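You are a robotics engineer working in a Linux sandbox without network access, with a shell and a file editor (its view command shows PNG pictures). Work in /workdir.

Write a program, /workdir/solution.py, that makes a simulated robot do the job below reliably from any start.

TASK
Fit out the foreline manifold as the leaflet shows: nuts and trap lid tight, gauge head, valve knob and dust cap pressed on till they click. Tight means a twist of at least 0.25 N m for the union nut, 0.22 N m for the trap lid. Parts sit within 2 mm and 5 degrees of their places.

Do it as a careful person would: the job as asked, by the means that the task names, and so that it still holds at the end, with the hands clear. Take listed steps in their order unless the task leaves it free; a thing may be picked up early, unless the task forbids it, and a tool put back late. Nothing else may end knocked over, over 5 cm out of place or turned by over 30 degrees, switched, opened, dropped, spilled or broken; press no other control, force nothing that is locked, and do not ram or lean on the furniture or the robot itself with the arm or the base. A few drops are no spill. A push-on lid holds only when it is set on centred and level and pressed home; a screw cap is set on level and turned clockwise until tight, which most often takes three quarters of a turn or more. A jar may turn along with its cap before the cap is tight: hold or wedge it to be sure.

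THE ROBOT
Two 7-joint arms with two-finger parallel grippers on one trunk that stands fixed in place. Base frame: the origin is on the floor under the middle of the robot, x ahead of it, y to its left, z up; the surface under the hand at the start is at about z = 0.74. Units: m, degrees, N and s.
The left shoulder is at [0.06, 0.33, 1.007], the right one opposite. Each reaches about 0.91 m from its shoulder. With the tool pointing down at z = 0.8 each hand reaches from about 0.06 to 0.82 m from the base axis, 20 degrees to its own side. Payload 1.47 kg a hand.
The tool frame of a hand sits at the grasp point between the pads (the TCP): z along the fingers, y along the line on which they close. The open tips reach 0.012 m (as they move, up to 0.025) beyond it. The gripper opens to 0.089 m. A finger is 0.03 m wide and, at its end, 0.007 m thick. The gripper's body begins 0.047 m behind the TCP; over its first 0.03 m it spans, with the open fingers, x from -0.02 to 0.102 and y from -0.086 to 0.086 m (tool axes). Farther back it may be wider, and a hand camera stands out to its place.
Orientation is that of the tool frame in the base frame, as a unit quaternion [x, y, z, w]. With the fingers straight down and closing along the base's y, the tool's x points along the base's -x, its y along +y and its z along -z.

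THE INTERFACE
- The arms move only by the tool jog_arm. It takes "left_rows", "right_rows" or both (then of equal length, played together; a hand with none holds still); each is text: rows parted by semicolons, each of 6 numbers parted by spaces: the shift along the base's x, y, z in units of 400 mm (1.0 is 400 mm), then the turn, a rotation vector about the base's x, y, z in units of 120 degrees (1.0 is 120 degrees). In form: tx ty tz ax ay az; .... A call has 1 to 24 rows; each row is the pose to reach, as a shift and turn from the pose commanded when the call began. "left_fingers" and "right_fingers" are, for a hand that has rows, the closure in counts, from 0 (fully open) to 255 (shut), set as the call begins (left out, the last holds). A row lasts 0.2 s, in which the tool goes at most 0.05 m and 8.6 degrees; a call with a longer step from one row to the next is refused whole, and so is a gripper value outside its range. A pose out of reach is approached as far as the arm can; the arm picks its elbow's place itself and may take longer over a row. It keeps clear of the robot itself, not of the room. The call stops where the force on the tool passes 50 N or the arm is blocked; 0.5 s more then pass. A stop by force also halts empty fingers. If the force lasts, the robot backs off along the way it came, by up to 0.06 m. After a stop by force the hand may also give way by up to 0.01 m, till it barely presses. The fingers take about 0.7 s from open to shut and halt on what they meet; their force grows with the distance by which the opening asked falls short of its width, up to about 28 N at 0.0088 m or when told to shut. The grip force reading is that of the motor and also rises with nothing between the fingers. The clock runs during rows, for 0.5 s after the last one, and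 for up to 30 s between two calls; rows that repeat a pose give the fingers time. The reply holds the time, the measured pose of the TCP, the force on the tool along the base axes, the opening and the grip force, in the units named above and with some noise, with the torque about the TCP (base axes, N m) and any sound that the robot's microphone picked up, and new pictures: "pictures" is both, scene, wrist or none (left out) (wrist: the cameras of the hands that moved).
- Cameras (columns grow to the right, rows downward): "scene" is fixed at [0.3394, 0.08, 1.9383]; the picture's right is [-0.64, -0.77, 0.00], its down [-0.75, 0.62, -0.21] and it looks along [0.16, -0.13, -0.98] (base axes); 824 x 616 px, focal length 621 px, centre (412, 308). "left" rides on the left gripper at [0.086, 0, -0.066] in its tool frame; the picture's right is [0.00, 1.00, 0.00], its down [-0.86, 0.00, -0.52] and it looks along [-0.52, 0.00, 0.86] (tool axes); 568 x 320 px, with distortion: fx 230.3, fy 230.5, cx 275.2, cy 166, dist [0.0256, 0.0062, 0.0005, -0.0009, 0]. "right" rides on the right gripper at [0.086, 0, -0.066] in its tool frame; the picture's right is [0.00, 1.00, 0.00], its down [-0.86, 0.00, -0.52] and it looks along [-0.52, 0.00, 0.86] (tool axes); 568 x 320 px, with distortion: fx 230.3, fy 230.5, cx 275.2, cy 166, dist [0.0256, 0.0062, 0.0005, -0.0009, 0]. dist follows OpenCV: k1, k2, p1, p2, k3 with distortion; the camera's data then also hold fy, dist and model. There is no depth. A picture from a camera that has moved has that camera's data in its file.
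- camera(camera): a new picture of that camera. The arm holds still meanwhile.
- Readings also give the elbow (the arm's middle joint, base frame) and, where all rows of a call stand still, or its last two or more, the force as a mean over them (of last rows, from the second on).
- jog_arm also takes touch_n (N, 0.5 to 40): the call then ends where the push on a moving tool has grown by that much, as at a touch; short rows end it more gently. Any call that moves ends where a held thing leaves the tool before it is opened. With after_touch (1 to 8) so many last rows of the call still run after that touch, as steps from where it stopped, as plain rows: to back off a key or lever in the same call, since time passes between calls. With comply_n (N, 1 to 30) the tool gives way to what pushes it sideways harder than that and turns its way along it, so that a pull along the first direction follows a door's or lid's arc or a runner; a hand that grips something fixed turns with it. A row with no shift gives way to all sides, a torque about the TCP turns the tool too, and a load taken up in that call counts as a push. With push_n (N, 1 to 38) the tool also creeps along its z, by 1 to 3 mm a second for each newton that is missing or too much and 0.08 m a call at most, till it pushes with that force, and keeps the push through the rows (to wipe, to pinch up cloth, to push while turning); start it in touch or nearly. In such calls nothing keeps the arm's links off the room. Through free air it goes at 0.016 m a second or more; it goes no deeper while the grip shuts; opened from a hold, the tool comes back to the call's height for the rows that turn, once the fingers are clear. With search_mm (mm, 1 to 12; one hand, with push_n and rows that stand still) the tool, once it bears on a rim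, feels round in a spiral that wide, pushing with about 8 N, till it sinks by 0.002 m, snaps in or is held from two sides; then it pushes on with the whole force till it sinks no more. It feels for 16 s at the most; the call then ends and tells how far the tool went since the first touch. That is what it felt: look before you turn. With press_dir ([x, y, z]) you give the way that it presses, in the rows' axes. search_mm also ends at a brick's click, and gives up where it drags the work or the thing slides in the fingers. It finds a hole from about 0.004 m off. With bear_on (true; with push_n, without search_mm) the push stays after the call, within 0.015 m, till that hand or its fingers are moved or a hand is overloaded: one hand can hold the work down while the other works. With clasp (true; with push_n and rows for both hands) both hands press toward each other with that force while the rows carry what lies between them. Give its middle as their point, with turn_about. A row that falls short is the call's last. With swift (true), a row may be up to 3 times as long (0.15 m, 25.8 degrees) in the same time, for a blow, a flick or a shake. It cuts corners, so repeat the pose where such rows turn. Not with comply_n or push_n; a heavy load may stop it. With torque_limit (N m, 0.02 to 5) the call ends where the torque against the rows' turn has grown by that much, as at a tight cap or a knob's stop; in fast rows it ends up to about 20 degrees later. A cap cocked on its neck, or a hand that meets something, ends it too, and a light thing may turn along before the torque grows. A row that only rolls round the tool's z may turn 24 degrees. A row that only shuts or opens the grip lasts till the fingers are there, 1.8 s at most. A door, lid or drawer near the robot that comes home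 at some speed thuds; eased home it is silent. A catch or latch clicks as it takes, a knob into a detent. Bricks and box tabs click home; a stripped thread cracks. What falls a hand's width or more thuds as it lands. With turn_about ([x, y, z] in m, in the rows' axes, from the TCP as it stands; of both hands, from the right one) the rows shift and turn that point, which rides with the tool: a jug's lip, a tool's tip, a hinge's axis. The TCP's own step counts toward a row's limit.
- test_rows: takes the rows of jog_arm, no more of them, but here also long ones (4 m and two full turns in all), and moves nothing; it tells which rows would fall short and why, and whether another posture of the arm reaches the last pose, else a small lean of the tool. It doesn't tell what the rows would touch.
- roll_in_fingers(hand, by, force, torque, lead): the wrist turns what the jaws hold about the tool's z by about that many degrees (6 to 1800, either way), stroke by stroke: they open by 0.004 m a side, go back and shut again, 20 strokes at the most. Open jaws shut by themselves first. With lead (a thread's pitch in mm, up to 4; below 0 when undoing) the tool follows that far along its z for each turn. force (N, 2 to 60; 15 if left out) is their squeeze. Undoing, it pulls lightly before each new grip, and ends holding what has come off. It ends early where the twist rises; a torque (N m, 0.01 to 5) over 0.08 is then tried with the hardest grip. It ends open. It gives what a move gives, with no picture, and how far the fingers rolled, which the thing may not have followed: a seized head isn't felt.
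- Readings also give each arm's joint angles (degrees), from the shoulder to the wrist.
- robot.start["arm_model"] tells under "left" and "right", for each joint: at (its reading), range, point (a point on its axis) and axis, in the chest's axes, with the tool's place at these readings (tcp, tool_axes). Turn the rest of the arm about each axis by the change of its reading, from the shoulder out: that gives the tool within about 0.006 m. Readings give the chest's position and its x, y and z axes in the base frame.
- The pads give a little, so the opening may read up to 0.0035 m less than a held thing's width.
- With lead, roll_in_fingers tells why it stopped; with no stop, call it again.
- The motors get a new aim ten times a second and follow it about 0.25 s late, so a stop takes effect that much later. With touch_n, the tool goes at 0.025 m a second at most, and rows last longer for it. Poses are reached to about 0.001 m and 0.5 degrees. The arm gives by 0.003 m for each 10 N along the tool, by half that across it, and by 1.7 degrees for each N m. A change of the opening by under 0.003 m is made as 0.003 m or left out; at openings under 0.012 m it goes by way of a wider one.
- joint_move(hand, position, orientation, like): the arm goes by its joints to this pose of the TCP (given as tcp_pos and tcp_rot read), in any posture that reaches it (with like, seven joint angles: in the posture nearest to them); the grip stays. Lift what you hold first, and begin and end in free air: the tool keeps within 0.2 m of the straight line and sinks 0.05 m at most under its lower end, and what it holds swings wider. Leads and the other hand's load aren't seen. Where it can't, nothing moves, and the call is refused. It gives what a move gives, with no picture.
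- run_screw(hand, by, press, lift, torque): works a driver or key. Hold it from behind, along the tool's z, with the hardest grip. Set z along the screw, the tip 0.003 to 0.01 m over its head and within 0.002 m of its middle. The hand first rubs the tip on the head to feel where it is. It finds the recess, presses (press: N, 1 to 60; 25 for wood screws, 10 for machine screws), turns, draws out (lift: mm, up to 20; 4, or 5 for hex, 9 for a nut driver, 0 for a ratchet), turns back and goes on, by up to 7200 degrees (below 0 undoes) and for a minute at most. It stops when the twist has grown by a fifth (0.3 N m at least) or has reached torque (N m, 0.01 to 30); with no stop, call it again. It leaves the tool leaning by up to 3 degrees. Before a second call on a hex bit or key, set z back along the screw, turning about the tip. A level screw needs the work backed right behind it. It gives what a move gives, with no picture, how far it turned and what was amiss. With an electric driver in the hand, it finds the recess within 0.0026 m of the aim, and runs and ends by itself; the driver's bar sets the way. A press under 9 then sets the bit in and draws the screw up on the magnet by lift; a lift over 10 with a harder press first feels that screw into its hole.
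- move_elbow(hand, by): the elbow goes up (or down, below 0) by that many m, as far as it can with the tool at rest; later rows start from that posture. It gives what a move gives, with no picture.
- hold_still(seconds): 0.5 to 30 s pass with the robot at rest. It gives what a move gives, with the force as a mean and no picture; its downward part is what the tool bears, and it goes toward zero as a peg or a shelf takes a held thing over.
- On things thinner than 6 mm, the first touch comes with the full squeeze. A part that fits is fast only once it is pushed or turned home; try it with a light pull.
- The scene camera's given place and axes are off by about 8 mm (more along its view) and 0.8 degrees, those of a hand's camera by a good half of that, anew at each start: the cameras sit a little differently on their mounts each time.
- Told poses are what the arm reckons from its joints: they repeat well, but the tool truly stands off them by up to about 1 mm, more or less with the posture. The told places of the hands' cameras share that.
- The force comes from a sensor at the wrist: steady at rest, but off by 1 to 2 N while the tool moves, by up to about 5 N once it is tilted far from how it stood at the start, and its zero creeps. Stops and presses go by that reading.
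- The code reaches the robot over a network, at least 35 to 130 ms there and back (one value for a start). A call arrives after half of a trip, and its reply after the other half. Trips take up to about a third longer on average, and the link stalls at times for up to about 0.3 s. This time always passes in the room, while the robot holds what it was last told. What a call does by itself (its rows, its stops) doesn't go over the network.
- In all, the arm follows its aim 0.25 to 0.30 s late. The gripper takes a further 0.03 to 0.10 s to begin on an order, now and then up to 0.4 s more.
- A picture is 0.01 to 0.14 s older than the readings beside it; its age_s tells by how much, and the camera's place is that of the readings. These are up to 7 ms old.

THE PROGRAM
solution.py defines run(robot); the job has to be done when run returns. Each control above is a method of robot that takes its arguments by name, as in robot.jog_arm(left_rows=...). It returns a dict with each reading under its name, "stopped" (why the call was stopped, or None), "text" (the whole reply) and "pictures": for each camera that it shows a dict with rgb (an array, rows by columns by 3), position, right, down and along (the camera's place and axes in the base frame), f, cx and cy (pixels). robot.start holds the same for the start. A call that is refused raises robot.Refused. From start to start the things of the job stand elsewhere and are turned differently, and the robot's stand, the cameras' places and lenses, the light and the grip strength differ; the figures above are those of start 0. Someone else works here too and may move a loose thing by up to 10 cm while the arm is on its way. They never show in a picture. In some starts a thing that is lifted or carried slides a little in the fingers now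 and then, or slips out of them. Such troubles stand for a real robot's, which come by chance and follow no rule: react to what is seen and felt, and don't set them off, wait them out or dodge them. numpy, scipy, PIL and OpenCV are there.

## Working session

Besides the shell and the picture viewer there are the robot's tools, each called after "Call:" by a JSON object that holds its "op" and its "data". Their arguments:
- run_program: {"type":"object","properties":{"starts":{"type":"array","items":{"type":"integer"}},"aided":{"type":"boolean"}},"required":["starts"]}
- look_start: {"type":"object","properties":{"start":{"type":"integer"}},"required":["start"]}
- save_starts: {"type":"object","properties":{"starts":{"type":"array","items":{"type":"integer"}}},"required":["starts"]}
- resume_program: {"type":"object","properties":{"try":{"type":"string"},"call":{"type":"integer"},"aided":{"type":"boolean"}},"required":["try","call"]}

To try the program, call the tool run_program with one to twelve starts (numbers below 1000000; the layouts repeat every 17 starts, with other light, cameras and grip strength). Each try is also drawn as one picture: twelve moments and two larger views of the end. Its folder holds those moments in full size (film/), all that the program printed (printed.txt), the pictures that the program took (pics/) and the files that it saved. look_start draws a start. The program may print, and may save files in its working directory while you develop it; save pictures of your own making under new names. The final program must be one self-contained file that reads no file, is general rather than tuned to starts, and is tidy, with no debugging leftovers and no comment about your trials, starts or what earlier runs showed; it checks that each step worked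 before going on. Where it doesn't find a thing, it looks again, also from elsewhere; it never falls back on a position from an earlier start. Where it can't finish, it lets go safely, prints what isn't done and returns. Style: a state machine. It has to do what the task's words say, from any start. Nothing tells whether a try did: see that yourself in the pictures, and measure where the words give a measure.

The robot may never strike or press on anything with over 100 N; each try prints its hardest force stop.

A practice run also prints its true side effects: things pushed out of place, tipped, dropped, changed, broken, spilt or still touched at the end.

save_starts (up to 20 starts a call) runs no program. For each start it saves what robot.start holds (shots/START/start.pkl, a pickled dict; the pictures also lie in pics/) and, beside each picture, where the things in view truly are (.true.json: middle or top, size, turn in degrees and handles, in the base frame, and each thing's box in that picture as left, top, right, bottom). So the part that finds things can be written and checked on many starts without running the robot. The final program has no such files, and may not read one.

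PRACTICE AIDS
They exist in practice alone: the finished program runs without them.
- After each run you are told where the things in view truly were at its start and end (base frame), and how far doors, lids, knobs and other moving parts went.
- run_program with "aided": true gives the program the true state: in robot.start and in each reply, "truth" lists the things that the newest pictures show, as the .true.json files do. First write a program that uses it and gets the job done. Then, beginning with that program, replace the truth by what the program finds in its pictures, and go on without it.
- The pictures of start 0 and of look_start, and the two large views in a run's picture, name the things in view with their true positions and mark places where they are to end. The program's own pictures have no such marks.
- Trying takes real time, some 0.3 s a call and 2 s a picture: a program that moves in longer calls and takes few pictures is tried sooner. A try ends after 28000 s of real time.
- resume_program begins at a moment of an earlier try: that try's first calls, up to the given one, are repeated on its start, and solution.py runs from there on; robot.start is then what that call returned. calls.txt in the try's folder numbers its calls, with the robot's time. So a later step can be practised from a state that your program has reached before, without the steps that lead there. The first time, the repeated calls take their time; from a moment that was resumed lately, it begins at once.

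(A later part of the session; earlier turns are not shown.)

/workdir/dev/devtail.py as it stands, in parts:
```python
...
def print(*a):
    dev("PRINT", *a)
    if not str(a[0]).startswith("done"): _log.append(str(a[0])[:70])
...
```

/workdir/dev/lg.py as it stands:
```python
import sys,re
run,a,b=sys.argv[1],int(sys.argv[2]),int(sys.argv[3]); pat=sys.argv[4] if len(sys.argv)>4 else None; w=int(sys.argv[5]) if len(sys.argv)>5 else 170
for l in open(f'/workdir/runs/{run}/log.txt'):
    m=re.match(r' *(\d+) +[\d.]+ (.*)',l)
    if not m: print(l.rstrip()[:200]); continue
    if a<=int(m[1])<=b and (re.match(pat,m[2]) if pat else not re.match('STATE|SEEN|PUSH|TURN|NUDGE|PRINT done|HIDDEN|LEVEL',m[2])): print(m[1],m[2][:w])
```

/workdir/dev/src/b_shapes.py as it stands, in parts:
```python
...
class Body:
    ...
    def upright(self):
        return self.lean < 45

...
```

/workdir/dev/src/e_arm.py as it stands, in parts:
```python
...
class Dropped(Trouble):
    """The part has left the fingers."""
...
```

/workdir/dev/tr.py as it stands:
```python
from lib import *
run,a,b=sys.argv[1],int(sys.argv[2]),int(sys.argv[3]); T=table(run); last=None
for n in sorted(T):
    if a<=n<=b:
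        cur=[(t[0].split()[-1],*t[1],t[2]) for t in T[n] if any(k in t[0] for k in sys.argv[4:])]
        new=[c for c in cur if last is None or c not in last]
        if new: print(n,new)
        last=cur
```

```bash
cd /workdir/dev; echo == 28; python lg.py 019_start28 740 860 '' 200 | cut -c1-250 | head -40;  python tr.py 019_start28 750 860 knob housing| head -30; python tr.py 019_start21 800 1030 knob| head -60
```

```text
== 28
756 TEXT ['heard: snap', 'stops so far: 1, the hardest at 50 N', 'stopped in row 1 (left hand): the force on the tool passed its limit at 50 N (the readings are from after the stop); the commanded pose is
757 PRESSED gauge head depth 42.7 True
761 CHECK gauge head [ 0.17 -1.73 -0.25] lean 0.8 q 0.30
761 CHOSE valve knob on the vent port left [ 0.4506 -0.1304  0.74  ] lean 0 yaw -90 tilt 0 clr 37.7 cost 3.8  None
764 AGAIN [-2.2  1.1  0. ] 35.6
769 HELD valve knob w 0.0339 [-0.3  0.  26.3]
774 SEAT valve knob [0. 0.] depth 47.7 [ 0.22 -1.28]
775 FELT depth 39.4 [-1.34  0.44] [-0.4  0.4  2.9] 0.0 ['the left tool went since the first touch: [-0.0009, 0.0008, -0.0073]', 'stops so far: 1, the hardest at 50 N', 'stopped in row 2 (left hand): it sa
781 TOP valve knob False depth 39.8
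781 PRINT setback: the valve knob on the vent port is not under the fingers
786 TOP valve knob False depth 39.0
787 PRINT setback: the valve knob is not on its port
787 CHOSE dust cap on the pump port right [ 0.5288 -0.2287  0.74  ] lean 0 yaw -78 tilt 0 clr 34.4 cost 3.8  None
790 TEXT ['left hand out of reach, approached as far as the arm can: row 1', 'stops so far: 1, the hardest at 50 N']
790 ELBOW 0.257 [-0.1569  0.3932  1.1998] [-171.4   57.6  144.7  131.2  -29.6   99.5  -41.7] 0.214
793 AGAIN [ 3.5 -3.4  0. ] 35.5
795 TEXT ['right hand out of reach, approached as far as the arm can: row 1', 'stops so far: 1, the hardest at 50 N']
795 ELBOW 0.17 [ 0.1699 -0.258   1.2739] [-133.4  -17.4  144.3  124.    14.3   42.9   79.4] 0.048
799 HELD dust cap w 0.0207 [-0.8  0.  29.8]
806 SEAT dust cap [0. 0.] depth 36.7 [0.5  0.27]
812 TOP dust cap True depth 37.8
819 TEXT ['heard: snap', 'stops so far: 1, the hardest at 50 N']
822 PRESSED dust cap depth 36.3 True
826 CHECK dust cap [ 0.14  0.47 -0.06] lean 0.2 q 0.65
826 CHOSE valve knob on the vent port left [0.6489 0.5694 0.74  ] lean 0 yaw -28 tilt 0 clr 6.0 cost 10.0  None
828 TEXT ['right hand out of reach, approached as far as the arm can: row 1', 'stops so far: 1, the hardest at 50 N']
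828 ELBOW -0.253 [-0.1539 -0.378   1.2081] [-175.1   55.7  146.1  131.6  -27.8   97.9  125.1] -0.203
830 PRINT setback: the valve knob is not where it was seen
837 TEXT ['left hand out of reach, approached as far as the arm can: row 1', 'stops so far: 1, the hardest at 50 N']
837 ELBOW 0.12 [0.2401 0.4521 1.2099] [ -40.4   37.8   27.3   73.7  -17.1   72.7 -120.9] 0.046
840 CHOSE valve knob on the vent port left [0.6489 0.5693 0.74  ] lean 0 yaw -38 tilt 0 clr 6.0 cost 10.0  None
842 PRINT setback: the valve knob is not where it was seen
851 CHOSE valve knob on the vent port left [0.6488 0.5694 0.74  ] lean 0 yaw -38 tilt 0 clr 6.0 cost 10.0  None
853 PRINT setback: the valve knob is not where it was seen
750 [('housing', 0.625, 0.019, 0.818, 0), ('knob', 0.451, -0.13, 0.748, 0)]
769 [('knob', 0.448, -0.13, 0.748, 0)]
770 [('knob', 0.448, -0.129, 0.864, 1)]
771 [('knob', 0.626, 0.017, 0.868, 1)]
772 [('knob', 0.625, 0.016, 0.862, 1)]
773 [('knob', 0.626, 0.018, 0.854, 1)]
774 [('knob', 0.626, 0.017, 0.849, 1)]
775 [('knob', 0.625, 0.019, 0.841, 2)]
776 [('knob', 0.625, 0.019, 0.84, 0)]
800 [('knob', 0.597, -0.408, 0.748, 0)]
810 [('knob', 0.597, -0.407, 0.748, 0)]
811 [('knob', 0.597, -0.407, 0.872, 0)]
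812 [('knob', 0.6, -0.294, 0.748, 180)]
865 [('knob', 0.599, -0.295, 0.872, 180)]
866 [('knob', 0.677, -0.03, 0.872, 180)]
867 [('knob', 0.677, -0.03, 0.868, 180)]
868 [('knob', 0.676, -0.03, 0.859, 180)]
869 [('knob', 0.676, -0.031, 0.852, 180)]
870 [('knob', 0.676, -0.031, 0.849, 180)]
871 [('knob', 0.677, -0.035, 0.849, 180)]
872 [('knob', 0.674, -0.031, 0.849, 179)]
873 [('knob', 0.676, -0.03, 0.849, 180)]
874 [('knob', 0.677, -0.032, 0.851, 180)]
875 [('knob', 0.677, -0.031, 0.849, 180)]
876 [('knob', 0.676, -0.027, 0.849, 180)]
877 [('knob', 0.677, -0.03, 0.849, 180)]
878 [('knob', 0.676, -0.031, 0.849, 180)]
879 [('knob', 0.676, -0.03, 0.853, 180)]
880 [('knob', 0.677, -0.03, 0.849, 180)]
881 [('knob', 0.675, -0.026, 0.849, 179)]
882 [('knob', 0.675, -0.029, 0.849, 180)]
883 [('knob', 0.676, -0.033, 0.849, 179)]
884 [('knob', 0.675, -0.03, 0.855, 180)]
885 [('knob', 0.675, -0.03, 0.849, 180)]
886 [('knob', 0.674, -0.026, 0.849, 180)]
887 [('knob', 0.674, -0.03, 0.849, 179)]
888 [('knob', 0.676, -0.033, 0.851, 179)]
889 [('knob', 0.677, -0.032, 0.855, 180)]
890 [('knob', 0.677, -0.033, 0.849, 180)]
891 [('knob', 0.676, -0.029, 0.849, 180)]
892 [('knob', 0.676, -0.031, 0.85, 179)]
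893 [('knob', 0.676, -0.032, 0.87, 179)]
894 [('knob', 0.54, -0.031, 0.869, 179)]
895 [('knob', 0.542, -0.031, 0.814, 179)]
897 [('knob', 0.541, -0.032, 0.755, 179)]
898 [('knob', 0.541, -0.031, 0.749, 179)]
899 [('knob', 0.54, -0.031, 0.813, 179)]
900 [('knob', 0.541, -0.136, 0.814, 179)]
902 [('knob', 0.541, -0.136, 0.755, 179)]
903 [('knob', 0.541, -0.136, 0.749, 179)]
904 [('knob', 0.54, -0.137, 0.748, 180)]
912 [('knob', 0.539, -0.137, 0.748, 180)]
913 [('knob', 0.538, -0.136, 0.872, 180)]
914 [('knob', 0.678, -0.031, 0.873, 179)]
915 [('knob', 0.676, -0.03, 0.868, 180)]
916 [('knob', 0.676, -0.03, 0.86, 180)]
917 [('knob', 0.676, -0.031, 0.851, 180)]
918 [('knob', 0.676, -0.031, 0.849, 179)]
919 [('knob', 0.674, -0.032, 0.849, 179)]
920 [('knob', 0.674, -0.03, 0.849, 179)]
921 [('knob', 0.676, -0.029, 0.849, 179)]
922 [('knob', 0.677, -0.032, 0.851, 180)]
923 [('knob', 0.677, -0.031, 0.849, 180)]
924 [('knob', 0.677, -0.027, 0.849, 180)]
925 [('knob', 0.677, -0.029, 0.849, 180)]
926 [('knob', 0.675, -0.032, 0.849, 179)]
927 [('knob', 0.676, -0.031, 0.853, 179)]
928 [('knob', 0.677, -0.03, 0.849, 179)]
929 [('knob', 0.674, -0.032, 0.849, 179)]
```

```bash
cd /workdir/dev; for s in 18 20 21 22 23 24 26 28 30 31 32; do echo == $s; python lg.py 019_start$s 0 120 'PORT' 120 | awk '{printf "%s %s %s %s %s | ", $1,$3,$4,$5,$6$7} END {print ""}'; done; python lg.py 019_start28 0 800 'SEAT|TOP|PRESSED' 100 | cut -c1-100 | paste - - | column -t -s$'\t' | head -30
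```

```text
== 18
41 trap [0.5759 0.1821 0.8084][([1.06, | 41 gauge [0.5756 0.1 0.7904][([0.43, | 41 vent [0.5754 0.0195 0.7904][([-0.34, | 41 spare [ 0.5755 -0.06030.7905] | 82 gauge [0.5755 0.0993 0.7899][([0.09, | 82 vent [0.5752 0.0192 0.79] | 82 spare [ 0.5754 -0.06080.7902] | 82 pump [ 0.5753 -0.14060.7904] | 
== 20
32 vent [ 0.6249 -0.02960.7913] | 32 spare [ 0.6251 -0.10970.791 | 32 pump [ 0.6253 -0.18960.7914] | 64 trap [0.6244 0.1306 0.8076][([0.66, | 64 gauge [0.6244 0.0489 0.7898][([0.3, | 64 vent [ 0.6241 -0.0310.7894] | 
== 21
33 vent [ 0.6755 -0.03030.7904] | 33 spare [ 0.6752 -0.11020.7904] | 33 pump [ 0.6753 -0.190.7903] | 56 trap [0.6755 0.1317 0.8076][([0.13, | 56 gauge [0.6757 0.05 0.7891][([0.11, | 
== 22
33 vent [ 0.626 -0.03060.7907] | 33 spare [ 0.6258 -0.11050.7908] | 33 pump [ 0.6259 -0.19060.7906] | 64 trap [0.6254 0.1311 0.8085][([0.21, | 64 gauge [0.6253 0.0494 0.7901][([0.22, | 64 vent [ 0.6253 -0.03080.7905] | 
== 23
49 trap [0.6253 0.0319 0.8086][([0.06, | 49 gauge [ 0.6254 -0.050.7903] | 49 vent [ 0.6256 -0.12970.7906] | 49 spare [ 0.6257 -0.20980.7905] | 49 pump [ 0.6255 -0.29020.7906] | 65 trap [0.6249 0.0313 0.8084][([0.63, | 
== 24
41 gauge [ 0.6744 -0.05080.7886] | 41 vent [ 0.6743 -0.13050.7888] | 41 spare [ 0.6743 -0.21060.7889] | 41 pump [ 0.6741 -0.29040.7889] | 57 trap [0.6756 0.0322 0.8082][([1.24, | 
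== 26
40 trap [0.5752 0.1818 0.8083][([0.54, | 40 gauge [0.5749 0.0998 0.7903][([0.05, | 40 vent [0.5751 0.0199 0.7904][([0.04, | 40 spare [ 0.575 -0.06020.7905] | 80 gauge [0.5754 0.1001 0.7905][([-0.23, | 80 vent [0.5752 0.02 0.7904][([-0.11, | 80 spare [ 0.5754 -0.05990.7904] | 80 pump [ 0.5751 -0.14020.7904] | 
== 28
32 trap [0.6259 0.1808 0.8107][([0.3, | 32 gauge [0.6258 0.0986 0.7927][([0.5, | 32 vent [0.6256 0.0187 0.7929][([0.06, | 63 vent [0.6249 0.0195 0.7903][([0.0, | 63 spare [ 0.6248 -0.06030.7902] | 63 pump [ 0.6251 -0.14120.79 | 
== 30
41 gauge [ 0.6752 -0.05020.7905] | 41 vent [ 0.6753 -0.13020.7906] | 41 spare [ 0.6749 -0.21020.7905] | 41 pump [ 0.675 -0.29020.7907] | 57 trap [0.6754 0.0317 0.8083][([1.04, | 
== 31
48 trap [ 0.6249 -0.26850.8082] | 48 gauge [ 0.6249 -0.35020.7904] | 48 vent [ 0.6247 -0.43010.7904] | 48 spare [ 0.6248 -0.51010.7901] | 48 pump [ 0.6249 -0.59010.7902] | 
== 32
36 vent [ 0.6745 -0.02970.7899] | 36 spare [ 0.6745 -0.10980.7903] | 36 pump [ 0.6744 -0.18990.79 | 59 trap [0.6753 0.1316 0.8088][([0.42, | 59 gauge [0.6752 0.0499 0.7908][([0.19, | bash: column: command not found
```

```bash
cd /workdir/dev; sed -n 774,787p ../runs/019_start28/calls.log | cut -c1-330; sed -n 300,305p ../runs/019_start20/calls.log | cut -c1-300
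```

```text
774 1385.1 jog_arm {'touch_n': 3.5, 'left_rows': 14} [0.6258, 0.0171, 0.8669] [0.709, -0.705, 0.0, -0.001] [0.1, -0.1, 1.1] [0.01, 0.0, -0.01] 0.0339 [-122.0, -49.4, 134.3, 74.4, 35.1, 70.3, -78.6] [0.2221, 0.141, 1.1702] ['stops so far: 1, the hardest at 50 N', "stopped in row 10 (left hand): the force on the tool changed by as
775 1389.1 jog_arm {'push_n': 12, 'search_mm': 3, 'left_rows': 2} [0.6242, 0.019, 0.8586] [0.708, -0.707, 0.003, 0.001] [-0.4, 0.4, 2.9] [-0.01, 0.02, -0.01] 0.0339 [-121.3, -49.4, 134.1, 76.4, 36.1, 68.7, -79.7] [0.22, 0.139, 1.1701] ['the left tool went since the first touch: [-0.0009, 0.0008, -0.0073]', 'stops so far: 1, the 
776 1390.1 jog_arm {'left_rows': 1, 'left_fingers': 125} [0.6241, 0.0191, 0.8574] [0.708, -0.706, 0.003, 0.001] [0.3, 0.0, 0.7] [0.01, 0.05, -0.01] 0.0448 [-121.3, -49.5, 134.1, 76.5, 36.1, 68.5, -79.8] [0.22, 0.139, 1.1701] ['stops so far: 1, the hardest at 50 N']
777 1391.5 jog_arm {'left_rows': 4} [0.6254, 0.0172, 0.8957] [0.708, -0.706, 0.0, -0.003] [0.0, 0.0, 0.5] [0.01, 0.01, -0.01] 0.0448 [-121.4, -48.1, 132.4, 72.4, 34.5, 73.8, -78.2] [0.219, 0.1441, 1.1759] ['stops so far: 1, the hardest at 50 N']
778 1392.4 jog_arm {'left_rows': 1} [0.625, 0.0177, 0.8953] [0.807, -0.591, 0.003, -0.002] [-0.1, 0.0, 0.6] [0.02, -0.01, 0.0] 0.0448 [-119.6, -49.3, 129.1, 72.9, 37.4, 74.2, -62.2] [0.2159, 0.138, 1.1731] ['stops so far: 1, the hardest at 50 N']
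779 1393.6 jog_arm {'left_rows': 1, 'left_fingers': 254} [0.625, 0.0175, 0.8954] [0.807, -0.591, 0.003, -0.002] [0.0, -0.2, 0.8] [0.04, 0.01, 0.0] 0.0 [-119.5, -49.2, 129.1, 73.0, 37.4, 74.1, -62.3] [0.215, 0.138, 1.173] ['stops so far: 1, the hardest at 50 N']
780 1395.2 jog_arm {'touch_n': 4, 'left_rows': 5} [0.6255, 0.0175, 0.8744] [-0.704, 0.71, 0.003, -0.001] [0.0, 0.0, 0.9] [0.02, 0.0, 0.0] 0.0 [-121.3, -49.8, 132.3, 73.5, 36.4, 72.2, -79.9] [0.221, 0.1389, 1.1688] ['stops so far: 1, the hardest at 50 N']
781 1396.7 jog_arm {'touch_n': 3, 'left_rows': 4} [0.6255, 0.0172, 0.872] [0.708, -0.706, 0.0, -0.001] [-0.1, -0.1, 0.9] [0.04, 0.0, 0.0] 0.0 [-121.6, -49.1, 133.8, 74.4, 35.1, 70.7, -78.7] [0.221, 0.141, 1.1711] ['stops so far: 1, the hardest at 50 N']
782 1397.9 jog_arm {'left_rows': 3} [0.625, 0.0173, 0.8949] [0.708, -0.706, 0.0, -0.001] [0.0, 0.0, 0.6] [0.02, 0.0, 0.0] 0.0 [-121.6, -47.9, 132.9, 72.7, 34.4, 73.5, -78.3] [0.2188, 0.145, 1.1769] ['stops so far: 1, the hardest at 50 N']
783 1398.7 jog_arm {'left_rows': 1} [0.625, 0.0175, 0.895] [0.807, -0.591, 0.001, -0.001] [0.0, 0.0, 0.9] [0.02, 0.0, -0.01] 0.0 [-120.0, -49.3, 129.5, 72.5, 37.2, 74.5, -62.0] [0.2172, 0.1391, 1.173] ['stops so far: 1, the hardest at 50 N']
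784 1399.5 jog_arm {'left_rows': 1, 'left_fingers': 254} [0.6248, 0.0173, 0.895] [0.806, -0.592, 0.001, -0.001] [0.0, 0.0, 0.7] [0.02, 0.01, 0.0] 0.0 [-119.9, -49.3, 129.6, 72.6, 37.2, 74.5, -62.2] [0.2172, 0.1391, 1.173] ['stops so far: 1, the hardest at 50 N']
785 1401.0 jog_arm {'touch_n': 4, 'left_rows': 4} [0.6261, 0.0187, 0.8749] [0.707, -0.707, 0.0, 0.003] [0.6, 0.5, 0.6] [-0.04, 0.08, 0.0] 0.0 [-121.4, -49.5, 132.6, 73.9, 36.4, 71.8, -79.7] [0.2209, 0.1402, 1.17] ['stops so far: 1, the hardest at 50 N']
786 1402.6 jog_arm {'touch_n': 3, 'left_rows': 5} [0.6245, 0.0164, 0.8712] [0.708, -0.707, 0.0, -0.004] [0.1, -0.2, 0.7] [0.05, 0.03, 0.0] 0.0 [-120.6, -49.7, 132.3, 74.5, 36.2, 71.0, -79.2] [0.2188, 0.138, 1.169] ['stops so far: 1, the hardest at 50 N']
787 1403.8 jog_arm {'left_rows': 3} [0.6247, 0.0164, 0.8828] [0.708, -0.707, -0.001, 0.001] [0.1, 0.1, 0.6] [0.0, 0.03, -0.01] 0.0 [-121.1, -49.2, 132.1, 73.2, 36.1, 72.8, -79.1] [0.22, 0.1399, 1.172] ['stops so far: 1, the hardest at 50 N']
300 514.6 jog_arm {'right_rows': 2} [0.6257, -0.1893, 0.8384] [-0.707, 0.707, 0.001, 0.0] [0.5, -0.2, 0.3] [0.04, 0.09, 0.01] 0.0701 [-130.5, -37.9, 136.4, 97.4, 30.4, 57.1, 85.0] [0.224, -0.194, 1.2149] 
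301 515.5 jog_arm {'right_rows': 1} [0.6256, -0.1888, 0.8379] [-0.583, 0.813, -0.003, 0.0] [0.6, 0.1, 0.4] [0.0, 0.09, 0.01] 0.0701 [-128.0, -39.3, 133.3, 97.5, 32.6, 57.6, 102.5] [0.221, -0.1852, 1.211] 
302 516.9 jog_arm {'right_rows': 1, 'right_fingers': 254} [0.6256, -0.1891, 0.8382] [-0.582, 0.813, -0.003, 0.001] [0.5, -0.1, 0.3] [0.01, 0.08, 0.0] 0.0 [-128.1, -39.2, 133.3, 97.5, 32.7, 57.7, 102.4] [0.2221, -0.1859, 1.2111] 
303 518.2 jog_arm {'touch_n': 4, 'right_rows': 3} [0.6248, -0.1901, 0.8262] [0.709, -0.705, -0.001, -0.001] [0.2, -0.1, 0.3] [0.0, 0.03, 0.01] 0.0 [-130.3, -39.1, 136.4, 98.0, 31.8, 56.0, 83.8] [0.226, -0.1899, 1.2101] 
304 520.1 jog_arm {'touch_n': 3, 'right_rows': 6} [0.6254, -0.1891, 0.8215] [0.708, -0.706, -0.001, -0.001] [0.5, 0.0, 1.3] [0.02, 0.07, 0.02] 0.0 [-131.3, -39.2, 137.7, 98.1, 31.3, 55.1, 84.3] [0.2279, -0.192, 1.21] 
305 521.3 jog_arm {'right_rows': 3} [0.6252, -0.1895, 0.8328] [0.708, -0.706, -0.001, -0.001] [0.5, -0.1, 0.0] [0.01, 0.08, 0.01] 0.0 [-130.7, -38.2, 136.8, 97.8, 30.7, 56.4, 84.6] [0.2251, -0.1931, 1.2141] 
```

```bash
cd /workdir/dev; grep -n "touch_n" ../runs/019_start28/calls.log | head -7 | cut -c1-260; echo; grep -n "touch_n" ../runs/019_start24/calls.log | head -4 | cut -c1-260; python lg.py 019_start28 0 800 'SEAT|TOP|PRESSED|LEVEL|CHOSE' 60 | cut -c1-66 | paste - - - | head -50
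```

```text
16:16 36.0 jog_arm {'touch_n': 4, 'left_rows': 1} [0.6233, 0.1802, 0.837] [-0.609, 0.793, 0.002, -0.002] [0.1, 0.1, 0.1] [-0.01, 0.01, 0.0] 0.0361 [14.5, 29.8, 0.4, 98.4, -0.2, 52.1, -89.9] [0.245, 0.2819, 1.235] 
17:17 37.7 jog_arm {'touch_n': 3, 'left_rows': 8} [0.6238, 0.1805, 0.835] [-0.609, 0.793, 0.001, -0.001] [-0.3, 0.3, 0.7] [0.0, -0.01, 0.01] 0.0361 [14.5, 29.9, 0.4, 98.6, -0.3, 51.7, -89.8] [0.2461, 0.2822, 1.2349] ["stopped in row 5 (left hand): the force on
24:24 46.2 jog_arm {'touch_n': 4, 'left_rows': 1} [0.6246, 0.0985, 0.8174] [0.831, 0.556, 0.0, 0.001] [0.2, -0.1, 0.2] [0.0, 0.03, 0.0] 0.03 [43.8, 39.6, -27.2, 90.8, 20.9, 54.6, 77.2] [0.2371, 0.193, 1.2029] 
25:25 47.7 jog_arm {'touch_n': 3, 'left_rows': 8} [0.6248, 0.0989, 0.8174] [0.831, 0.556, 0.001, 0.001] [-0.3, 0.2, 0.9] [0.0, 0.01, 0.01] 0.03 [43.7, 39.6, -27.2, 90.9, 20.9, 54.5, 77.2] [0.2371, 0.193, 1.2029] ["stopped in row 4 (left hand): the force on the
31:31 55.2 jog_arm {'touch_n': 4, 'left_rows': 1} [0.6253, 0.0184, 0.8181] [-0.508, 0.861, 0.0, 0.001] [-0.1, 0.1, 0.0] [-0.02, -0.01, 0.0] 0.03 [22.8, 43.6, 8.5, 79.3, -7.1, 57.5, -86.1] [0.278, 0.2303, 1.1831] 
32:32 56.6 jog_arm {'touch_n': 3, 'left_rows': 8} [0.6257, 0.0182, 0.8176] [-0.508, 0.861, 0.0, 0.001] [-0.3, 0.2, 0.6] [-0.01, 0.0, 0.01] 0.03 [22.8, 43.8, 8.5, 79.1, -7.1, 57.6, -86.1] [0.278, 0.2303, 1.1831] ["stopped in row 4 (left hand): the force on the 
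46:46 87.9 jog_arm {'touch_n': 4, 'right_rows': 2} [0.6248, 0.0191, 0.8166] [0.486, 0.874, 0.0, -0.003] [0.0, 0.2, 0.4] [-0.04, 0.01, 0.01] 0.03 [32.7, 47.9, -1.7, 71.6, 1.8, 60.7, -91.1] [0.273, -0.1952, 1.1652] 

16:16 36.0 jog_arm {'touch_n': 4, 'right_rows': 1} [0.6726, -0.0515, 0.817] [0.539, 0.842, -0.001, 0.0] [0.1, 0.2, 0.3] [-0.03, 0.02, 0.01] 0.0301 [12.1, 51.8, 20.3, 67.3, -17.8, 63.9, -81.8] [0.3109, -0.2579, 1.149] 
17:17 38.0 jog_arm {'touch_n': 3, 'right_rows': 7} [0.6726, -0.0511, 0.8133] [0.542, 0.84, -0.001, 0.0] [-0.1, 0.0, 0.7] [0.01, -0.02, 0.01] 0.0301 [12.2, 52.1, 20.1, 67.5, -17.8, 63.4, -81.3] [0.3118, -0.2569, 1.1481] ["stopped in row 7 (right hand): the forc
24:24 46.8 jog_arm {'touch_n': 4, 'right_rows': 2} [0.6739, -0.1312, 0.8175] [0.809, -0.588, 0.001, 0.001] [-0.3, 0.1, 0.1] [-0.01, -0.05, 0.0] 0.0301 [27.0, 44.0, -12.6, 79.2, 10.0, 57.9, 84.5] [0.2799, -0.2311, 1.182] 
25:25 49.0 jog_arm {'touch_n': 3, 'right_rows': 8} [0.6729, -0.1309, 0.8135] [0.809, -0.588, 0.001, 0.002] [0.0, 0.0, 0.5] [-0.02, 0.01, 0.0] 0.0301 [27.0, 44.3, -12.5, 79.5, 10.1, 57.4, 84.5] [0.28, -0.231, 1.181] ["stopped in row 8 (right hand): the force on
63 CHOSE drying cartridge on the trap port left [0.5074 0.3185 	71 LEVEL 0.74 [0.3 0.1 0.2] [-0.0001  0.0002 -0.0007]	79 SEAT drying cartridge [0. 0.] depth -4.5 [ 0.11 -0.1 ]
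115 TOP drying cartridge True depth -32.1	128 PRESSED drying cartridge depth -33.5 False	132 CHOSE large ring on the trap port left [0.4715 0.4012 0.74  
138 LEVEL 0.7421 [-0.2  0.   0.5] [ 0.0003  0.0002 -0.0035]	146 SEAT large ring [0. 0.] depth -2.8 [ 0.36 -0.04]	150 CHOSE small ring on the gauge port left [0.5813 0.2811 0.74 
156 LEVEL 0.7425 [-0.2  0.1  0.8] [ 0.0002 -0.     -0.002 ]	164 SEAT small ring [0. 0.] depth -2.3 [ 0.11 -0.52]	173 TOP small ring True depth -2.8
174 CHOSE small ring on the vent port left [ 0.5331 -0.0563  0.7	180 LEVEL 0.7429 [-0.3  0.3  0.7] [ 0.0004 -0.0003 -0.0016]	187 SEAT small ring [0. 0.] depth -2.0 [ 0.15 -0.46]
196 TOP small ring True depth -2.7	197 CHOSE small ring on the spare port left [0.5437 0.1851 0.74 	204 LEVEL 0.7422 [0.  0.1 0.4] [ 0.0001 -0.0003 -0.0023]
213 CHOSE small ring on the spare port right [0.5201 0.1544 0.74	223 LEVEL 0.7403 [0.  0.1 1. ] [ 0.0004 -0.0004 -0.0041]	231 SEAT small ring [0. 0.] depth -2.3 [0.04 0.  ]
240 TOP small ring True depth -2.7	241 CHOSE small ring on the pump port right [0.7094 0.0379 0.74 	247 LEVEL 0.7403 [0.2 0.1 1.2] [ 0.0002 -0.0003 -0.003 ]
257 CHOSE small ring on the pump port right [ 0.5202 -0.1004  0.	262 LEVEL 0.7402 [0.4 0.3 0.8] [-0.0001  0.     -0.0042]	269 SEAT small ring [0. 0.] depth -1.7 [0.45 0.72]
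273 CHOSE blanking stopper on the spare port right [ 0.4474 -0.2	279 LEVEL 0.7403 [0.1 0.4 1.3] [ 0.0003 -0.0003 -0.013 ]	286 SEAT blanking stopper [0. 0.] depth 4.8 [-0.24 -0.21]
290 CHOSE valve housing on the vent port left [0.7064 0.1893 0.7	299 LEVEL 0.7431 [-0.1  0.   0.4] [ 0.0002  0.0001 -0.0122]	306 SEAT valve housing [0. 0.] depth 5.1 [ 0.64 -0.26]
310 CHOSE gauge tube on the gauge port right [ 0.5795 -0.3137  0	317 LEVEL 0.7401 [0.1 0.3 1.1] [ 0.0002 -0.0001 -0.0151]	326 CHOSE gauge tube on the gauge port left [ 0.5196 -0.1607  0.
334 LEVEL 0.7429 [-0.2  0.1  1.2] [-0.0006 -0.0002 -0.0124]	342 SEAT gauge tube [0. 0.] depth 5.4 [0.46 0.26]	346 CHOSE hose nozzle on the pump port left [ 0.7142 -0.0433  0.
355 CHOSE hose nozzle on the pump port right [ 0.7148 -0.0446  0	363 LEVEL 0.7401 [0.3 0.3 1.5] [-0.0005  0.0002 -0.0122]	373 CHOSE hose nozzle on the pump port right [ 0.5955 -0.2809  0
378 LEVEL 0.7401 [0.3 0.6 1. ] [-0.0001  0.0002 -0.0131]	385 SEAT hose nozzle [0. 0.] depth 5.0 [0.82 0.34]	389 CHOSE union nut on the gauge port left [0.5138 0.068  0.74  
396 LEVEL 0.7424 [-0.1  0.4  1.3] [ 0.0002 -0.0004 -0.0081]	406 SEAT union nut [0. 0.] depth -3.0 [0.11 0.76]	442 CHOSE union nut on the vent port left [0.4167 0.0589 0.74  ]
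448 LEVEL 0.7425 [ 0.1 -0.1  2.2] [ 0.0002 -0.0003 -0.0085]	458 SEAT union nut [0. 0.] depth -0.8 [-0.38 -0.47]	462 SEAT union nut [0.9 0. ] depth -0.9 [0.1  0.03]
466 SEAT union nut [0.  0.9] depth -0.3 [-0.06  0.69]	470 SEAT union nut [-0.9  0. ] depth 1.9 [-0.68  0.61]	473 SEAT union nut [-0.  -0.9] depth 3.7 [0.32 0.01]
480 CHOSE union nut on the vent port left [0.4905 0.0647 0.74  ]	485 LEVEL 0.7422 [ 0.  -0.1  1.1] [-0.0003  0.0002 -0.0083]	495 SEAT union nut [0. 0.] depth -3.0 [ 0.07 -0.05]
528 CHOSE union nut on the spare port right [0.4697 0.2102 0.74 	535 LEVEL 0.7402 [0.1 0.3 2.1] [ 0.0001  0.     -0.0102]	545 SEAT union nut [0. 0.] depth -2.8 [0.1  0.06]
582 CHOSE trap lid on the trap port right [ 0.6842 -0.2716  0.74	589 LEVEL 0.74 [0.7 0.6 1.8] [ 0.0002  0.0005 -0.0109]	599 CHOSE trap lid on the trap port left [0.4903 0.0643 0.74  ] 
607 LEVEL 0.7423 [-0.3  0.4  1.9] [-0.0004  0.0004 -0.0086]	616 SEAT trap lid [0. 0.] depth -2.9 [-0.17  0.5 ]	650 CHOSE union nut on the pump port left [0.6052 0.4423 0.74  ]
656 LEVEL 0.7419 [-0.2 -0.2  1.4] [ 0.0008 -0.     -0.0087]	665 CHOSE union nut on the pump port right [0.4754 0.2142 0.74  	673 LEVEL 0.7402 [0.5 0.8 2. ] [ 0.0001  0.0003 -0.0102]
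684 SEAT union nut [0. 0.] depth -2.6 [-0.29  0.41]	716 CHOSE gauge head on the gauge port left [ 0.464  -0.0437  0.	724 LEVEL 0.739 [0.3 0.  1.1] [ 0.0001  0.0002 -0.0133]
731 SEAT gauge head [0. 0.] depth 52.1 [-0.38  0.23]	737 TOP gauge head True depth 51.1	757 PRESSED gauge head depth 42.7 True
761 CHOSE valve knob on the vent port left [ 0.4506 -0.1304  0.7	767 LEVEL 0.74 [-0.6  0.2  2.7] [ 0.0003  0.0003 -0.0064]	774 SEAT valve knob [0. 0.] depth 47.7 [ 0.22 -1.28]
781 TOP valve knob False depth 39.8	786 TOP valve knob False depth 39.0	787 CHOSE dust cap on the pump port right [ 0.5288 -0.2287  0.74
797 LEVEL 0.7403 [-0.1  1.   1.9] [ 0.0007  0.0008 -0.0055]		
```

```bash
cd /workdir/dev; for a in "21 315 420" "24 320 365" "31 490 540" "28 448 496"; do set -- $a; echo == $1; python lg.py 019_start$1 $2 $3 'SEAT|TOP|HELD|CHECK|AGAIN|DOWN|PRINT set' 100 | cut -c1-100; done
```

```text
== 21
316 AGAIN [-1.1 -0.2  0. ] 60.4
321 HELD hose nozzle w 0.0236 [-0.5  0.1 34.5]
326 SEAT hose nozzle [0. 0.] depth 10.3 [0.8  0.34]
330 SEAT hose nozzle [0.9 0. ] depth 10.3 [0.9  0.24]
334 SEAT hose nozzle [0.  0.9] depth 10.1 [0.55 0.28]
338 SEAT hose nozzle [-0.9  0. ] depth 10.2 [-1.2   0.43]
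342 SEAT hose nozzle [-0.  -0.9] depth 10.3 [-0.4  -0.66]
343 PRINT setback: the hose nozzle on the pump port does not go on
348 DOWN True [ 0.5412 -0.1504  0.7454] 0
352 AGAIN [-0.3  0.5  0. ] 41.6
357 HELD hose nozzle w 0.0236 [ 0.4  0.  34.8]
362 SEAT hose nozzle [0. 0.] depth 7.6 [0.37 0.11]
366 SEAT hose nozzle [0.9 0. ] depth 7.9 [1.02 0.56]
370 SEAT hose nozzle [0.  0.9] depth 7.5 [0.37 0.81]
374 SEAT hose nozzle [-0.9  0. ] depth 7.7 [-0.98  0.16]
378 SEAT hose nozzle [-0.  -0.9] depth 7.6 [ 0.82 -0.64]
382 SEAT hose nozzle [1.7 0. ] depth 9.2 [1.27 0.61]
386 SEAT hose nozzle [0.9 1.5] depth 7.6 [0.57 1.61]
390 SEAT hose nozzle [-0.8  1.5] depth 7.8 [-0.53  1.22]
394 SEAT hose nozzle [-1.7  0. ] depth 7.6 [-1.23 -0.28]
398 SEAT hose nozzle [-0.9 -1.5] depth 7.7 [-1.23 -1.58]
402 SEAT hose nozzle [ 0.9 -1.5] depth 7.4 [ 0.77 -1.49]
403 PRINT setback: the hose nozzle on the pump port does not go on
409 DOWN True [ 0.5408 -0.1505  0.7427] 0
415 TOP small ring True depth -2.6
419 AGAIN [-0.   0.2  0. ] 41.8
== 24
321 HELD hose nozzle w 0.0240 [ 0.9 -0.1 32.8]
326 SEAT hose nozzle [0. 0.] depth 6.2 [-0.04  0.14]
330 SEAT hose nozzle [0.9 0. ] depth 6.1 [1.1  0.08]
334 SEAT hose nozzle [0.  0.9] depth 6.2 [-0.44  0.94]
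338 SEAT hose nozzle [-0.9  0. ] depth 6.2 [-0.84  0.34]
342 SEAT hose nozzle [-0.  -0.9] depth 6.2 [ 0.11 -1.12]
343 PRINT setback: the hose nozzle on the pump port does not go on
349 DOWN True [ 0.5403 -0.2952  0.74  ] 0
353 AGAIN [0.4 0.5 0. ] 41.3
358 HELD hose nozzle w 0.0240 [-0.1  0.  35.2]
363 SEAT hose nozzle [0. 0.] depth 4.8 [ 0.23 -0.07]
== 31
492 HELD union nut w 0.0513 [-8.  -0.  29.2]
500 SEAT union nut [0. 0.] depth -0.6 [-0.46 -2.18]
504 SEAT union nut [0.9 0. ] depth 1.8 [0.57 0.73]
508 SEAT union nut [0.  0.9] depth 0.0 [-0.39  0.68]
512 SEAT union nut [-0.9  0. ] depth 0.3 [-0.41  0.58]
516 SEAT union nut [-0.  -0.9] depth 1.2 [0.33 0.28]
517 PRINT setback: the union nut on the pump port does not go on
523 DOWN True [ 0.4901 -0.5802  0.7437] 0
527 AGAIN [-0.4 -1.4  0. ] 35.4
532 HELD union nut w 0.0508 [ 0.2 -0.  29.2]
540 SEAT union nut [0. 0.] depth -2.4 [-0.24 -0.  ]
== 28
450 HELD union nut w 0.0515 [ 0.7 -0.  28.8]
458 SEAT union nut [0. 0.] depth -0.8 [-0.38 -0.47]
462 SEAT union nut [0.9 0. ] depth -0.9 [0.1  0.03]
466 SEAT union nut [0.  0.9] depth -0.3 [-0.06  0.69]
470 SEAT union nut [-0.9  0. ] depth 1.9 [-0.68  0.61]
473 SEAT union nut [-0.  -0.9] depth 3.7 [0.32 0.01]
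473 PRINT setback: the union nut on the vent port does not go on
478 DOWN True [0.4905 0.0647 0.7472] 0
482 AGAIN [-1.4 -0.6  0. ] 35.8
487 HELD union nut w 0.0501 [-0.3 -0.  29.1]
495 SEAT union nut [0. 0.] depth -3.0 [ 0.07 -0.05]
```

```bash
cd /workdir/dev; python tr.py 019_start21 325 345 nozzle | head -12; echo; python tr.py 019_start24 328 345 nozzle | head -12; echo; python tr.py 019_start31 495 520 nut nozzle | head -22; echo;  python tr.py 019_start28 449 475 nut housing| head -22; echo; sed -n 527,531p ../runs/019_start23/calls.log | cut -c1-330
```

```text
325 [('nozzle', 0.675, -0.189, 0.821, 0)]
326 [('nozzle', 0.676, -0.189, 0.82, 0)]
327 [('nozzle', 0.675, -0.191, 0.823, 0)]
328 [('nozzle', 0.676, -0.189, 0.822, 0)]
329 [('nozzle', 0.676, -0.19, 0.821, 0)]
331 [('nozzle', 0.676, -0.19, 0.824, 0)]
332 [('nozzle', 0.675, -0.189, 0.823, 1)]
333 [('nozzle', 0.675, -0.19, 0.821, 0)]
334 [('nozzle', 0.676, -0.19, 0.821, 0)]
335 [('nozzle', 0.675, -0.189, 0.823, 0)]
336 [('nozzle', 0.675, -0.189, 0.822, 0)]
337 [('nozzle', 0.674, -0.189, 0.82, 0)]

328 [('nozzle', 0.676, -0.29, 0.825, 0)]
329 [('nozzle', 0.676, -0.29, 0.825, 1)]
330 [('nozzle', 0.676, -0.29, 0.82, 0)]
331 [('nozzle', 0.676, -0.29, 0.826, 0)]
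332 [('nozzle', 0.674, -0.289, 0.825, 0)]
333 [('nozzle', 0.675, -0.289, 0.824, 0)]
334 [('nozzle', 0.675, -0.289, 0.82, 0)]
335 [('nozzle', 0.675, -0.289, 0.825, 0)]
336 [('nozzle', 0.674, -0.29, 0.825, 0)]
337 [('nozzle', 0.674, -0.289, 0.825, 0)]
338 [('nozzle', 0.674, -0.289, 0.82, 0)]
339 [('nozzle', 0.674, -0.29, 0.826, 1)]

495 [('nozzle', 0.626, -0.59, 0.82, 0), ('nut', 0.625, -0.51, 0.793, 0), ('nut', 0.625, -0.43, 0.793, 0), ('nut', 0.625, -0.35, 0.793, 0), ('nut', 0.626, -0.589, 0.863, 0)]
496 [('nut', 0.625, -0.588, 0.848, 0)]
497 [('nut', 0.626, -0.59, 0.834, 0)]
498 [('nut', 0.625, -0.59, 0.819, 1)]
499 [('nut', 0.625, -0.59, 0.805, 0)]
500 [('nut', 0.625, -0.59, 0.799, 0)]
501 [('nozzle', 0.625, -0.589, 0.821, 1), ('nut', 0.625, -0.587, 0.803, 2)]
502 [('nozzle', 0.624, -0.584, 0.823, 12), ('nut', 0.627, -0.588, 0.804, 5)]
503 [('nozzle', 0.623, -0.59, 0.822, 10), ('nut', 0.626, -0.59, 0.804, 6)]
504 [('nozzle', 0.624, -0.589, 0.822, 10), ('nut', 0.626, -0.589, 0.802, 6)]
505 [('nozzle', 0.624, -0.59, 0.822, 10), ('nut', 0.627, -0.591, 0.805, 6)]
506 [('nozzle', 0.623, -0.589, 0.822, 9), ('nut', 0.625, -0.589, 0.805, 6)]
507 [('nozzle', 0.623, -0.589, 0.822, 8), ('nut', 0.626, -0.589, 0.803, 6)]
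508 [('nozzle', 0.623, -0.589, 0.822, 7), ('nut', 0.625, -0.589, 0.801, 5)]
509 [('nozzle', 0.624, -0.589, 0.822, 7), ('nut', 0.626, -0.588, 0.804, 5)]
510 [('nozzle', 0.623, -0.589, 0.822, 7), ('nut', 0.624, -0.59, 0.803, 5)]
511 [('nut', 0.625, -0.589, 0.803, 5)]
512 [('nut', 0.625, -0.589, 0.801, 5)]
513 [('nozzle', 0.623, -0.59, 0.822, 7), ('nut', 0.624, -0.59, 0.803, 5)]
514 [('nozzle', 0.623, -0.589, 0.822, 7), ('nut', 0.625, -0.591, 0.803, 5)]
515 [('nut', 0.626, -0.591, 0.804, 5)]
516 [('nut', 0.626, -0.59, 0.802, 5)]

449 [('housing', 0.626, 0.019, 0.818, 0), ('nut', 0.607, 0.441, 0.752, 0), ('nut', 0.625, 0.1, 0.793, 0), ('nut', 0.47, 0.211, 0.752, 0), ('nut', 0.418, 0.06, 0.752, 0)]
451 [('nut', 0.418, 0.06, 0.866, 0)]
452 [('nut', 0.626, 0.021, 0.869, 1)]
453 [('nut', 0.624, 0.019, 0.856, 1)]
454 [('nut', 0.626, 0.02, 0.843, 1)]
455 [('nut', 0.625, 0.02, 0.83, 1)]
456 [('nut', 0.625, 0.019, 0.817, 1)]
457 [('nut', 0.626, 0.02, 0.804, 1)]
458 [('nut', 0.625, 0.019, 0.801, 2)]
459 [('nut', 0.626, 0.02, 0.805, 2)]
460 [('nut', 0.626, 0.019, 0.805, 2)]
461 [('nut', 0.626, 0.02, 0.804, 2)]
462 [('nut', 0.625, 0.02, 0.799, 0)]
463 [('housing', 0.626, 0.02, 0.818, 0), ('nut', 0.625, 0.02, 0.802, 0)]
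464 [('nut', 0.626, 0.021, 0.803, 0)]
465 [('nut', 0.625, 0.021, 0.803, 0)]
466 [('nut', 0.625, 0.02, 0.799, 0)]
467 [('nut', 0.625, 0.02, 0.804, 0)]
468 [('nut', 0.625, 0.02, 0.802, 1)]
469 [('nut', 0.624, 0.019, 0.803, 0)]
470 [('nut', 0.624, 0.02, 0.8, 3)]
471 [('housing', 0.624, 0.019, 0.818, 0), ('nut', 0.623, 0.019, 0.803, 4)]

527 942.1 jog_arm {'right_rows': 2} [0.5199, 0.1699, 0.7699] [0.854, -0.52, 0.002, 0.005] [0.2, -0.4, -0.1] [0.08, 0.04, 0.01] 0.0673 [45.6, 55.9, 3.1, 65.3, -3.4, 59.4, 111.8] [0.2479, -0.1341, 1.1281] 
528 943.8 jog_arm {'right_rows': 1, 'right_fingers': 254} [0.5199, 0.17, 0.77] [0.854, -0.52, 0.002, 0.005] [-0.1, -0.3, 0.2] [0.04, 0.0, 0.0] 0.0507 [45.6, 55.9, 3.1, 65.3, -3.4, 59.3, 111.9] [0.2479, -0.1341, 1.1281] 
529 945.5 jog_arm {'right_rows': 5} [0.5199, 0.1698, 0.8947] [0.854, -0.52, -0.001, 0.0] [0.1, -0.3, 0.2] [0.07, 0.03, 0.01] 0.0333 [45.6, 48.0, 3.2, 58.6, -2.4, 73.5, 111.1] [0.2349, -0.147, 1.164] ['stopped in row 5 (right hand): the held thing left the tool; the commanded pose is now the measured one']
530 946.8 jog_arm {'right_rows': 3} [0.5196, 0.1699, 0.8307] [0.854, -0.52, -0.001, 0.0] [0.0, -0.1, 0.3] [0.04, 0.02, 0.02] 0.0 [45.6, 50.8, 2.9, 64.2, -2.4, 65.1, 111.2] [0.2401, -0.1422, 1.152] 
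531 948.1 jog_arm {'right_rows': 3} [0.5202, 0.1696, 0.8876] [0.854, -0.52, -0.001, 0.0] [0.2, -0.4, -0.1] [0.07, 0.05, 0.02] 0.0 [45.8, 48.1, 2.9, 59.5, -2.1, 72.5, 111.0] [0.2349, -0.147, 1.1641] 
```

```bash
cd /workdir/dev
grep -h REAL ../runs/019_start*/log.txt; ls ../runs/019_start21/pics | tail -4; ls ../runs/019_start21; python - <<'E'
import json,glob
f=sorted(glob.glob('/workdir/shots/21/pics/*true.json'))[0]
print(json.dumps(json.load(open(f)))[:700])
E
cat e9.py mkexp.py; grep -h "tool went" ../runs/019_start{18,30,32,28}/calls.log | sed 's/.*\] \[\x27the/the/' | cut -c1-330 | head
```

```text
 761 1309.9 REAL 1566.432828426361
 497 1092.5 REAL 1100.4451818466187
1475 3870.8 REAL 7114.153468132019
 486  974.3 REAL 968.628892660141
 707 1239.6 REAL 1496.1564300060272
 794 1431.6 REAL 1684.797446012497
 752 1355.4 REAL 1587.9201018810272
  64  138.3 REAL 126.31785345077515
 970 1967.3 REAL 2181.4094591140747
 732 1316.7 REAL 1587.559698343277
 709 1221.3 REAL 1542.6530454158783
 794 1427.9 REAL 1651.2192254066467
967_right.json
967_right.png
973_right.json
973_right.png
calls.log
calls.txt
ckpt_1032.pkl
ckpt_1073.pkl
ckpt_1142.pkl
ckpt_1185.pkl
ckpt_119.pkl
ckpt_1251.pkl
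ckpt_129.pkl
ckpt_1290.pkl
ckpt_131.pkl
ckpt_1359.pkl
ckpt_1398.pkl
ckpt_1466.pkl
ckpt_148.pkl
ckpt_160.pkl
ckpt_163.pkl
ckpt_179.pkl
ckpt_195.pkl
ckpt_210.pkl
ckpt_226.pkl
ckpt_243.pkl
ckpt_260.pkl
ckpt_276.pkl
ckpt_296.pkl
ckpt_313.pkl
ckpt_350.pkl
ckpt_411.pkl
ckpt_416.pkl
ckpt_433.pkl
ckpt_448.pkl
ckpt_469.pkl
ckpt_520.pkl
ckpt_56.pkl
ckpt_570.pkl
ckpt_586.pkl
ckpt_638.pkl
ckpt_654.pkl
ckpt_665.pkl
ckpt_668.pkl
ckpt_721.pkl
ckpt_732.pkl
ckpt_734.pkl
ckpt_750.pkl
ckpt_802.pkl
ckpt_812.pkl
ckpt_814.pkl
ckpt_856.pkl
ckpt_905.pkl
ckpt_960.pkl
ckpt_966.pkl
ckpt_969.pkl
film
film.png
log.txt
pics
printed.txt
solution.py
truth.log
{"time_s": 0.0, "things": [{"name": "small centring ring", "centre": [0.569, -0.109, 0.745], "size": [0.035, 0.035, 0.011], "yaw": 101.0, "tilt": 0, "foot_top_z": [0.74, 0.751], "box": [102, 166, 125, 184]}, {"name": "gauge tube", "centre": [0.668, -0.3, 0.766], "size": [0.04, 0.04, 0.052], "yaw": -170.0, "tilt": 0, "foot_top_z": [0.74, 0.792], "box": [-7, 209, 41, 242]}, {"name": "small centring ring", "centre": [0.56, 0.189, 0.745], "size": [0.035, 0.035, 0.011], "yaw": 39.0, "tilt": 0, "foot_top_z": [0.74, 0.751], "box": [278, 163, 297, 180]}, {"name": "valve housing", "centre": [0.566, -0.208, 0.763], "size": [0.04, 0.04, 0.046], "yaw": -48.0, "tilt": 0, "foot_top_z": [0.74, 0.786], "box
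NAMES={'small centring ring':'small ring','large centring ring':'large ring'}
def things(q):
    t=q["truth"]; return t["things"] if isinstance(t,dict) else t
def run(robot):
    robot=Proxy(robot); key=tuple(np.round(robot.start["pictures"]["scene"]["position"],3))
    job=restore(CK[key],robot); R=dict(robot.start)
    for a in job.arms: a.readings=R
    job.arm=None
    for a in job.arms: job.park(a)
    R.update(robot.camera(camera="scene")); rng=np.random.default_rng(1); bad=set(); n=0; drops=0
    extra=[s for s in job.loose if s.body.kind in("trap lid","dust cap")]
    def update():
        th=things(R); L=[]
        for t in th:
            k=NAMES.get(t["name"],t["name"])
            if k in SHAPES and t["centre"][2]>0.7: L.append((Sighting(Body(k,np.append(t["centre"][:2],BENCH)),1,1,1,MM),t["tilt"],t["centre"]))
        job.loose=[l[0] for l in L]+extra; return L
    while _state["t"]<1100:
        L=update(); opts=[]
        for s,tilt,c in [L[i] for i in rng.permutation(len(L))]:
            if "ring" in s.body.kind or 5<tilt<175 or c[2]>0.775 or (tilt>90 and s.body.kind not in("union nut","gauge head","valve knob")): continue
            g=[g for a in ([job.arm] if job.arm and n%24 else job.arms) for g in grips(a,s.body,job.terrain(s.body),[0]) if g.clearance>6*MM]
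            if g: opts=g; break
        if not opts: n=0; continue
        g=opts[0]; arm=g.arm; kind=g.body.kind; job.use(arm)
        try:
            travel(arm,g.above,job.terrain(),g.opening)
            near=[l for l in update() if apart(l[0].body.base,g.body.base)<0.002]
            if not near: dev("MOVED",kind); continue
            for rep in range(4):
                n+=1; soft=n%2; arm.go(g.pose,0.02); arm.set_fingers(HOLDS[kind].width-3.5*MM if soft else 0.0)
                w=arm.opening; f=float(arm.read("grasp_force")); p0=np.array(min(update(),key=lambda l:apart(l[2],g.pose.position))[2]); t0=_state["t"]
                top=g.pose.shifted(UP*0.09); side=top.shifted(np.append(-0.1*heading(arm.aim(top.position)),0)); why=None
                for i,pose in enumerate((top,side,top,g.pose.shifted(UP*0.012))):
                    why=arm.slide(pose)
                    if why: break
                if why:
                    at=arm.position; t1=_state["t"]; arm.rest(2.5); th=[t for t in things(R) if NAMES.get(t["name"],t["name"])==kind]
                    t=min(th,key=lambda t:apart(t["centre"],at)); drops+=1
                    dev("DROP",n,"soft" if soft else "hard",kind,"f %.0f leg %d dt %.1f h %.0f"%(f,i,t1-t0,(at[2]-g.pose.position[2])*1e3),"moved %.0f"%(apart(t["centre"],at)*1e3),((np.array(t["centre"])-at)@arm.axes*1e3).round(0)[:2],"z",t["centre"][2],"tilt",tilt,"->",t["tilt"],arm.sounds,why[20:60]); arm.sounds.clear()
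                    arm.set_fingers(g.opening); break
                p1=np.array(min(update(),key=lambda l:apart(l[2],g.pose.position))[2]); d=(p1-p0-(arm.position-g.pose.position))@arm.axes*1e3
                dev("CYCLE",n,"soft" if soft else "hard",kind,"f %.0f w %.4f"%(f,w),d.round(0),"SLIDE"*int(d[2]>1.8))
                arm.slide(g.pose.shifted(UP*max(d[2],0)*MM),4*MM); arm.set_fingers(g.opening)
            arm.go(g.above)
        except Trouble as e: dev("TROUBLE",e); arm.set_fingers(g.opening)
    builtins.print(n,"cycles",drops,"drops")
import glob,sys,pickle,base64,zlib,os,numpy as np
s=''.join(open(f).read() for f in sorted(glob.glob('src/*.py')))+open('devtail.py').read()+open(sys.argv[1]).read(); CK={}
for run in sys.argv[2:]:
    st=run.split('start')[1]; d=pickle.load(open(f'../shots/{st}/start.pkl','rb'))
    n=min(int(f.split('_')[-1][:-4]) for f in glob.glob(f'../runs/{run}/ckpt_*.pkl'))
    CK[tuple(float(v) for v in np.round(d['pictures']['scene']['position'],3))]=base64.b64encode(zlib.compress(open(f'../runs/{run}/ckpt_{n}.pkl','rb').read())).decode()
s+='CK=%r\n'%CK; compile(s,'s','exec'); open('../solution.py','w').write(s)
the right tool went since the first touch: [0.0003, -0.0017, -0.003]', 'stopped in row 2 (right hand): it sank and bears again, or is held from two sides; the commanded pose is now the measured one']
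the right tool went since the first touch: [-0.0008, -0.0006, -0.0076]', 'stopped in row 2 (right hand): it sank and bears again, or is held from two sides; the commanded pose is now the measured one']
the right tool went since the first touch: [-0.0007, -0.0011, -0.0032]', 'stopped in row 2 (right hand): it sank and bears again, or is held from two sides; the commanded pose is now the measured one']
the right tool went since the first touch: [-0.0001, 0.0003, -0.0069]', 'stopped in row 2 (right hand): it sank and bears again, or is held from two sides; the commanded pose is now the measured one']
the left tool went since the first touch: [-0.0017, 0.0005, -0.0028]', 'stopped in row 2 (left hand): it sank and bears again, or is held from two sides; the commanded pose is now the measured one']
the left tool went since the first touch: [-0.0009, 0.0008, -0.0073]', 'stops so far: 1, the hardest at 50 N', 'stopped in row 2 (left hand): it sank and bears again, or is held from two sides; the commanded pose is now the measured one']
```

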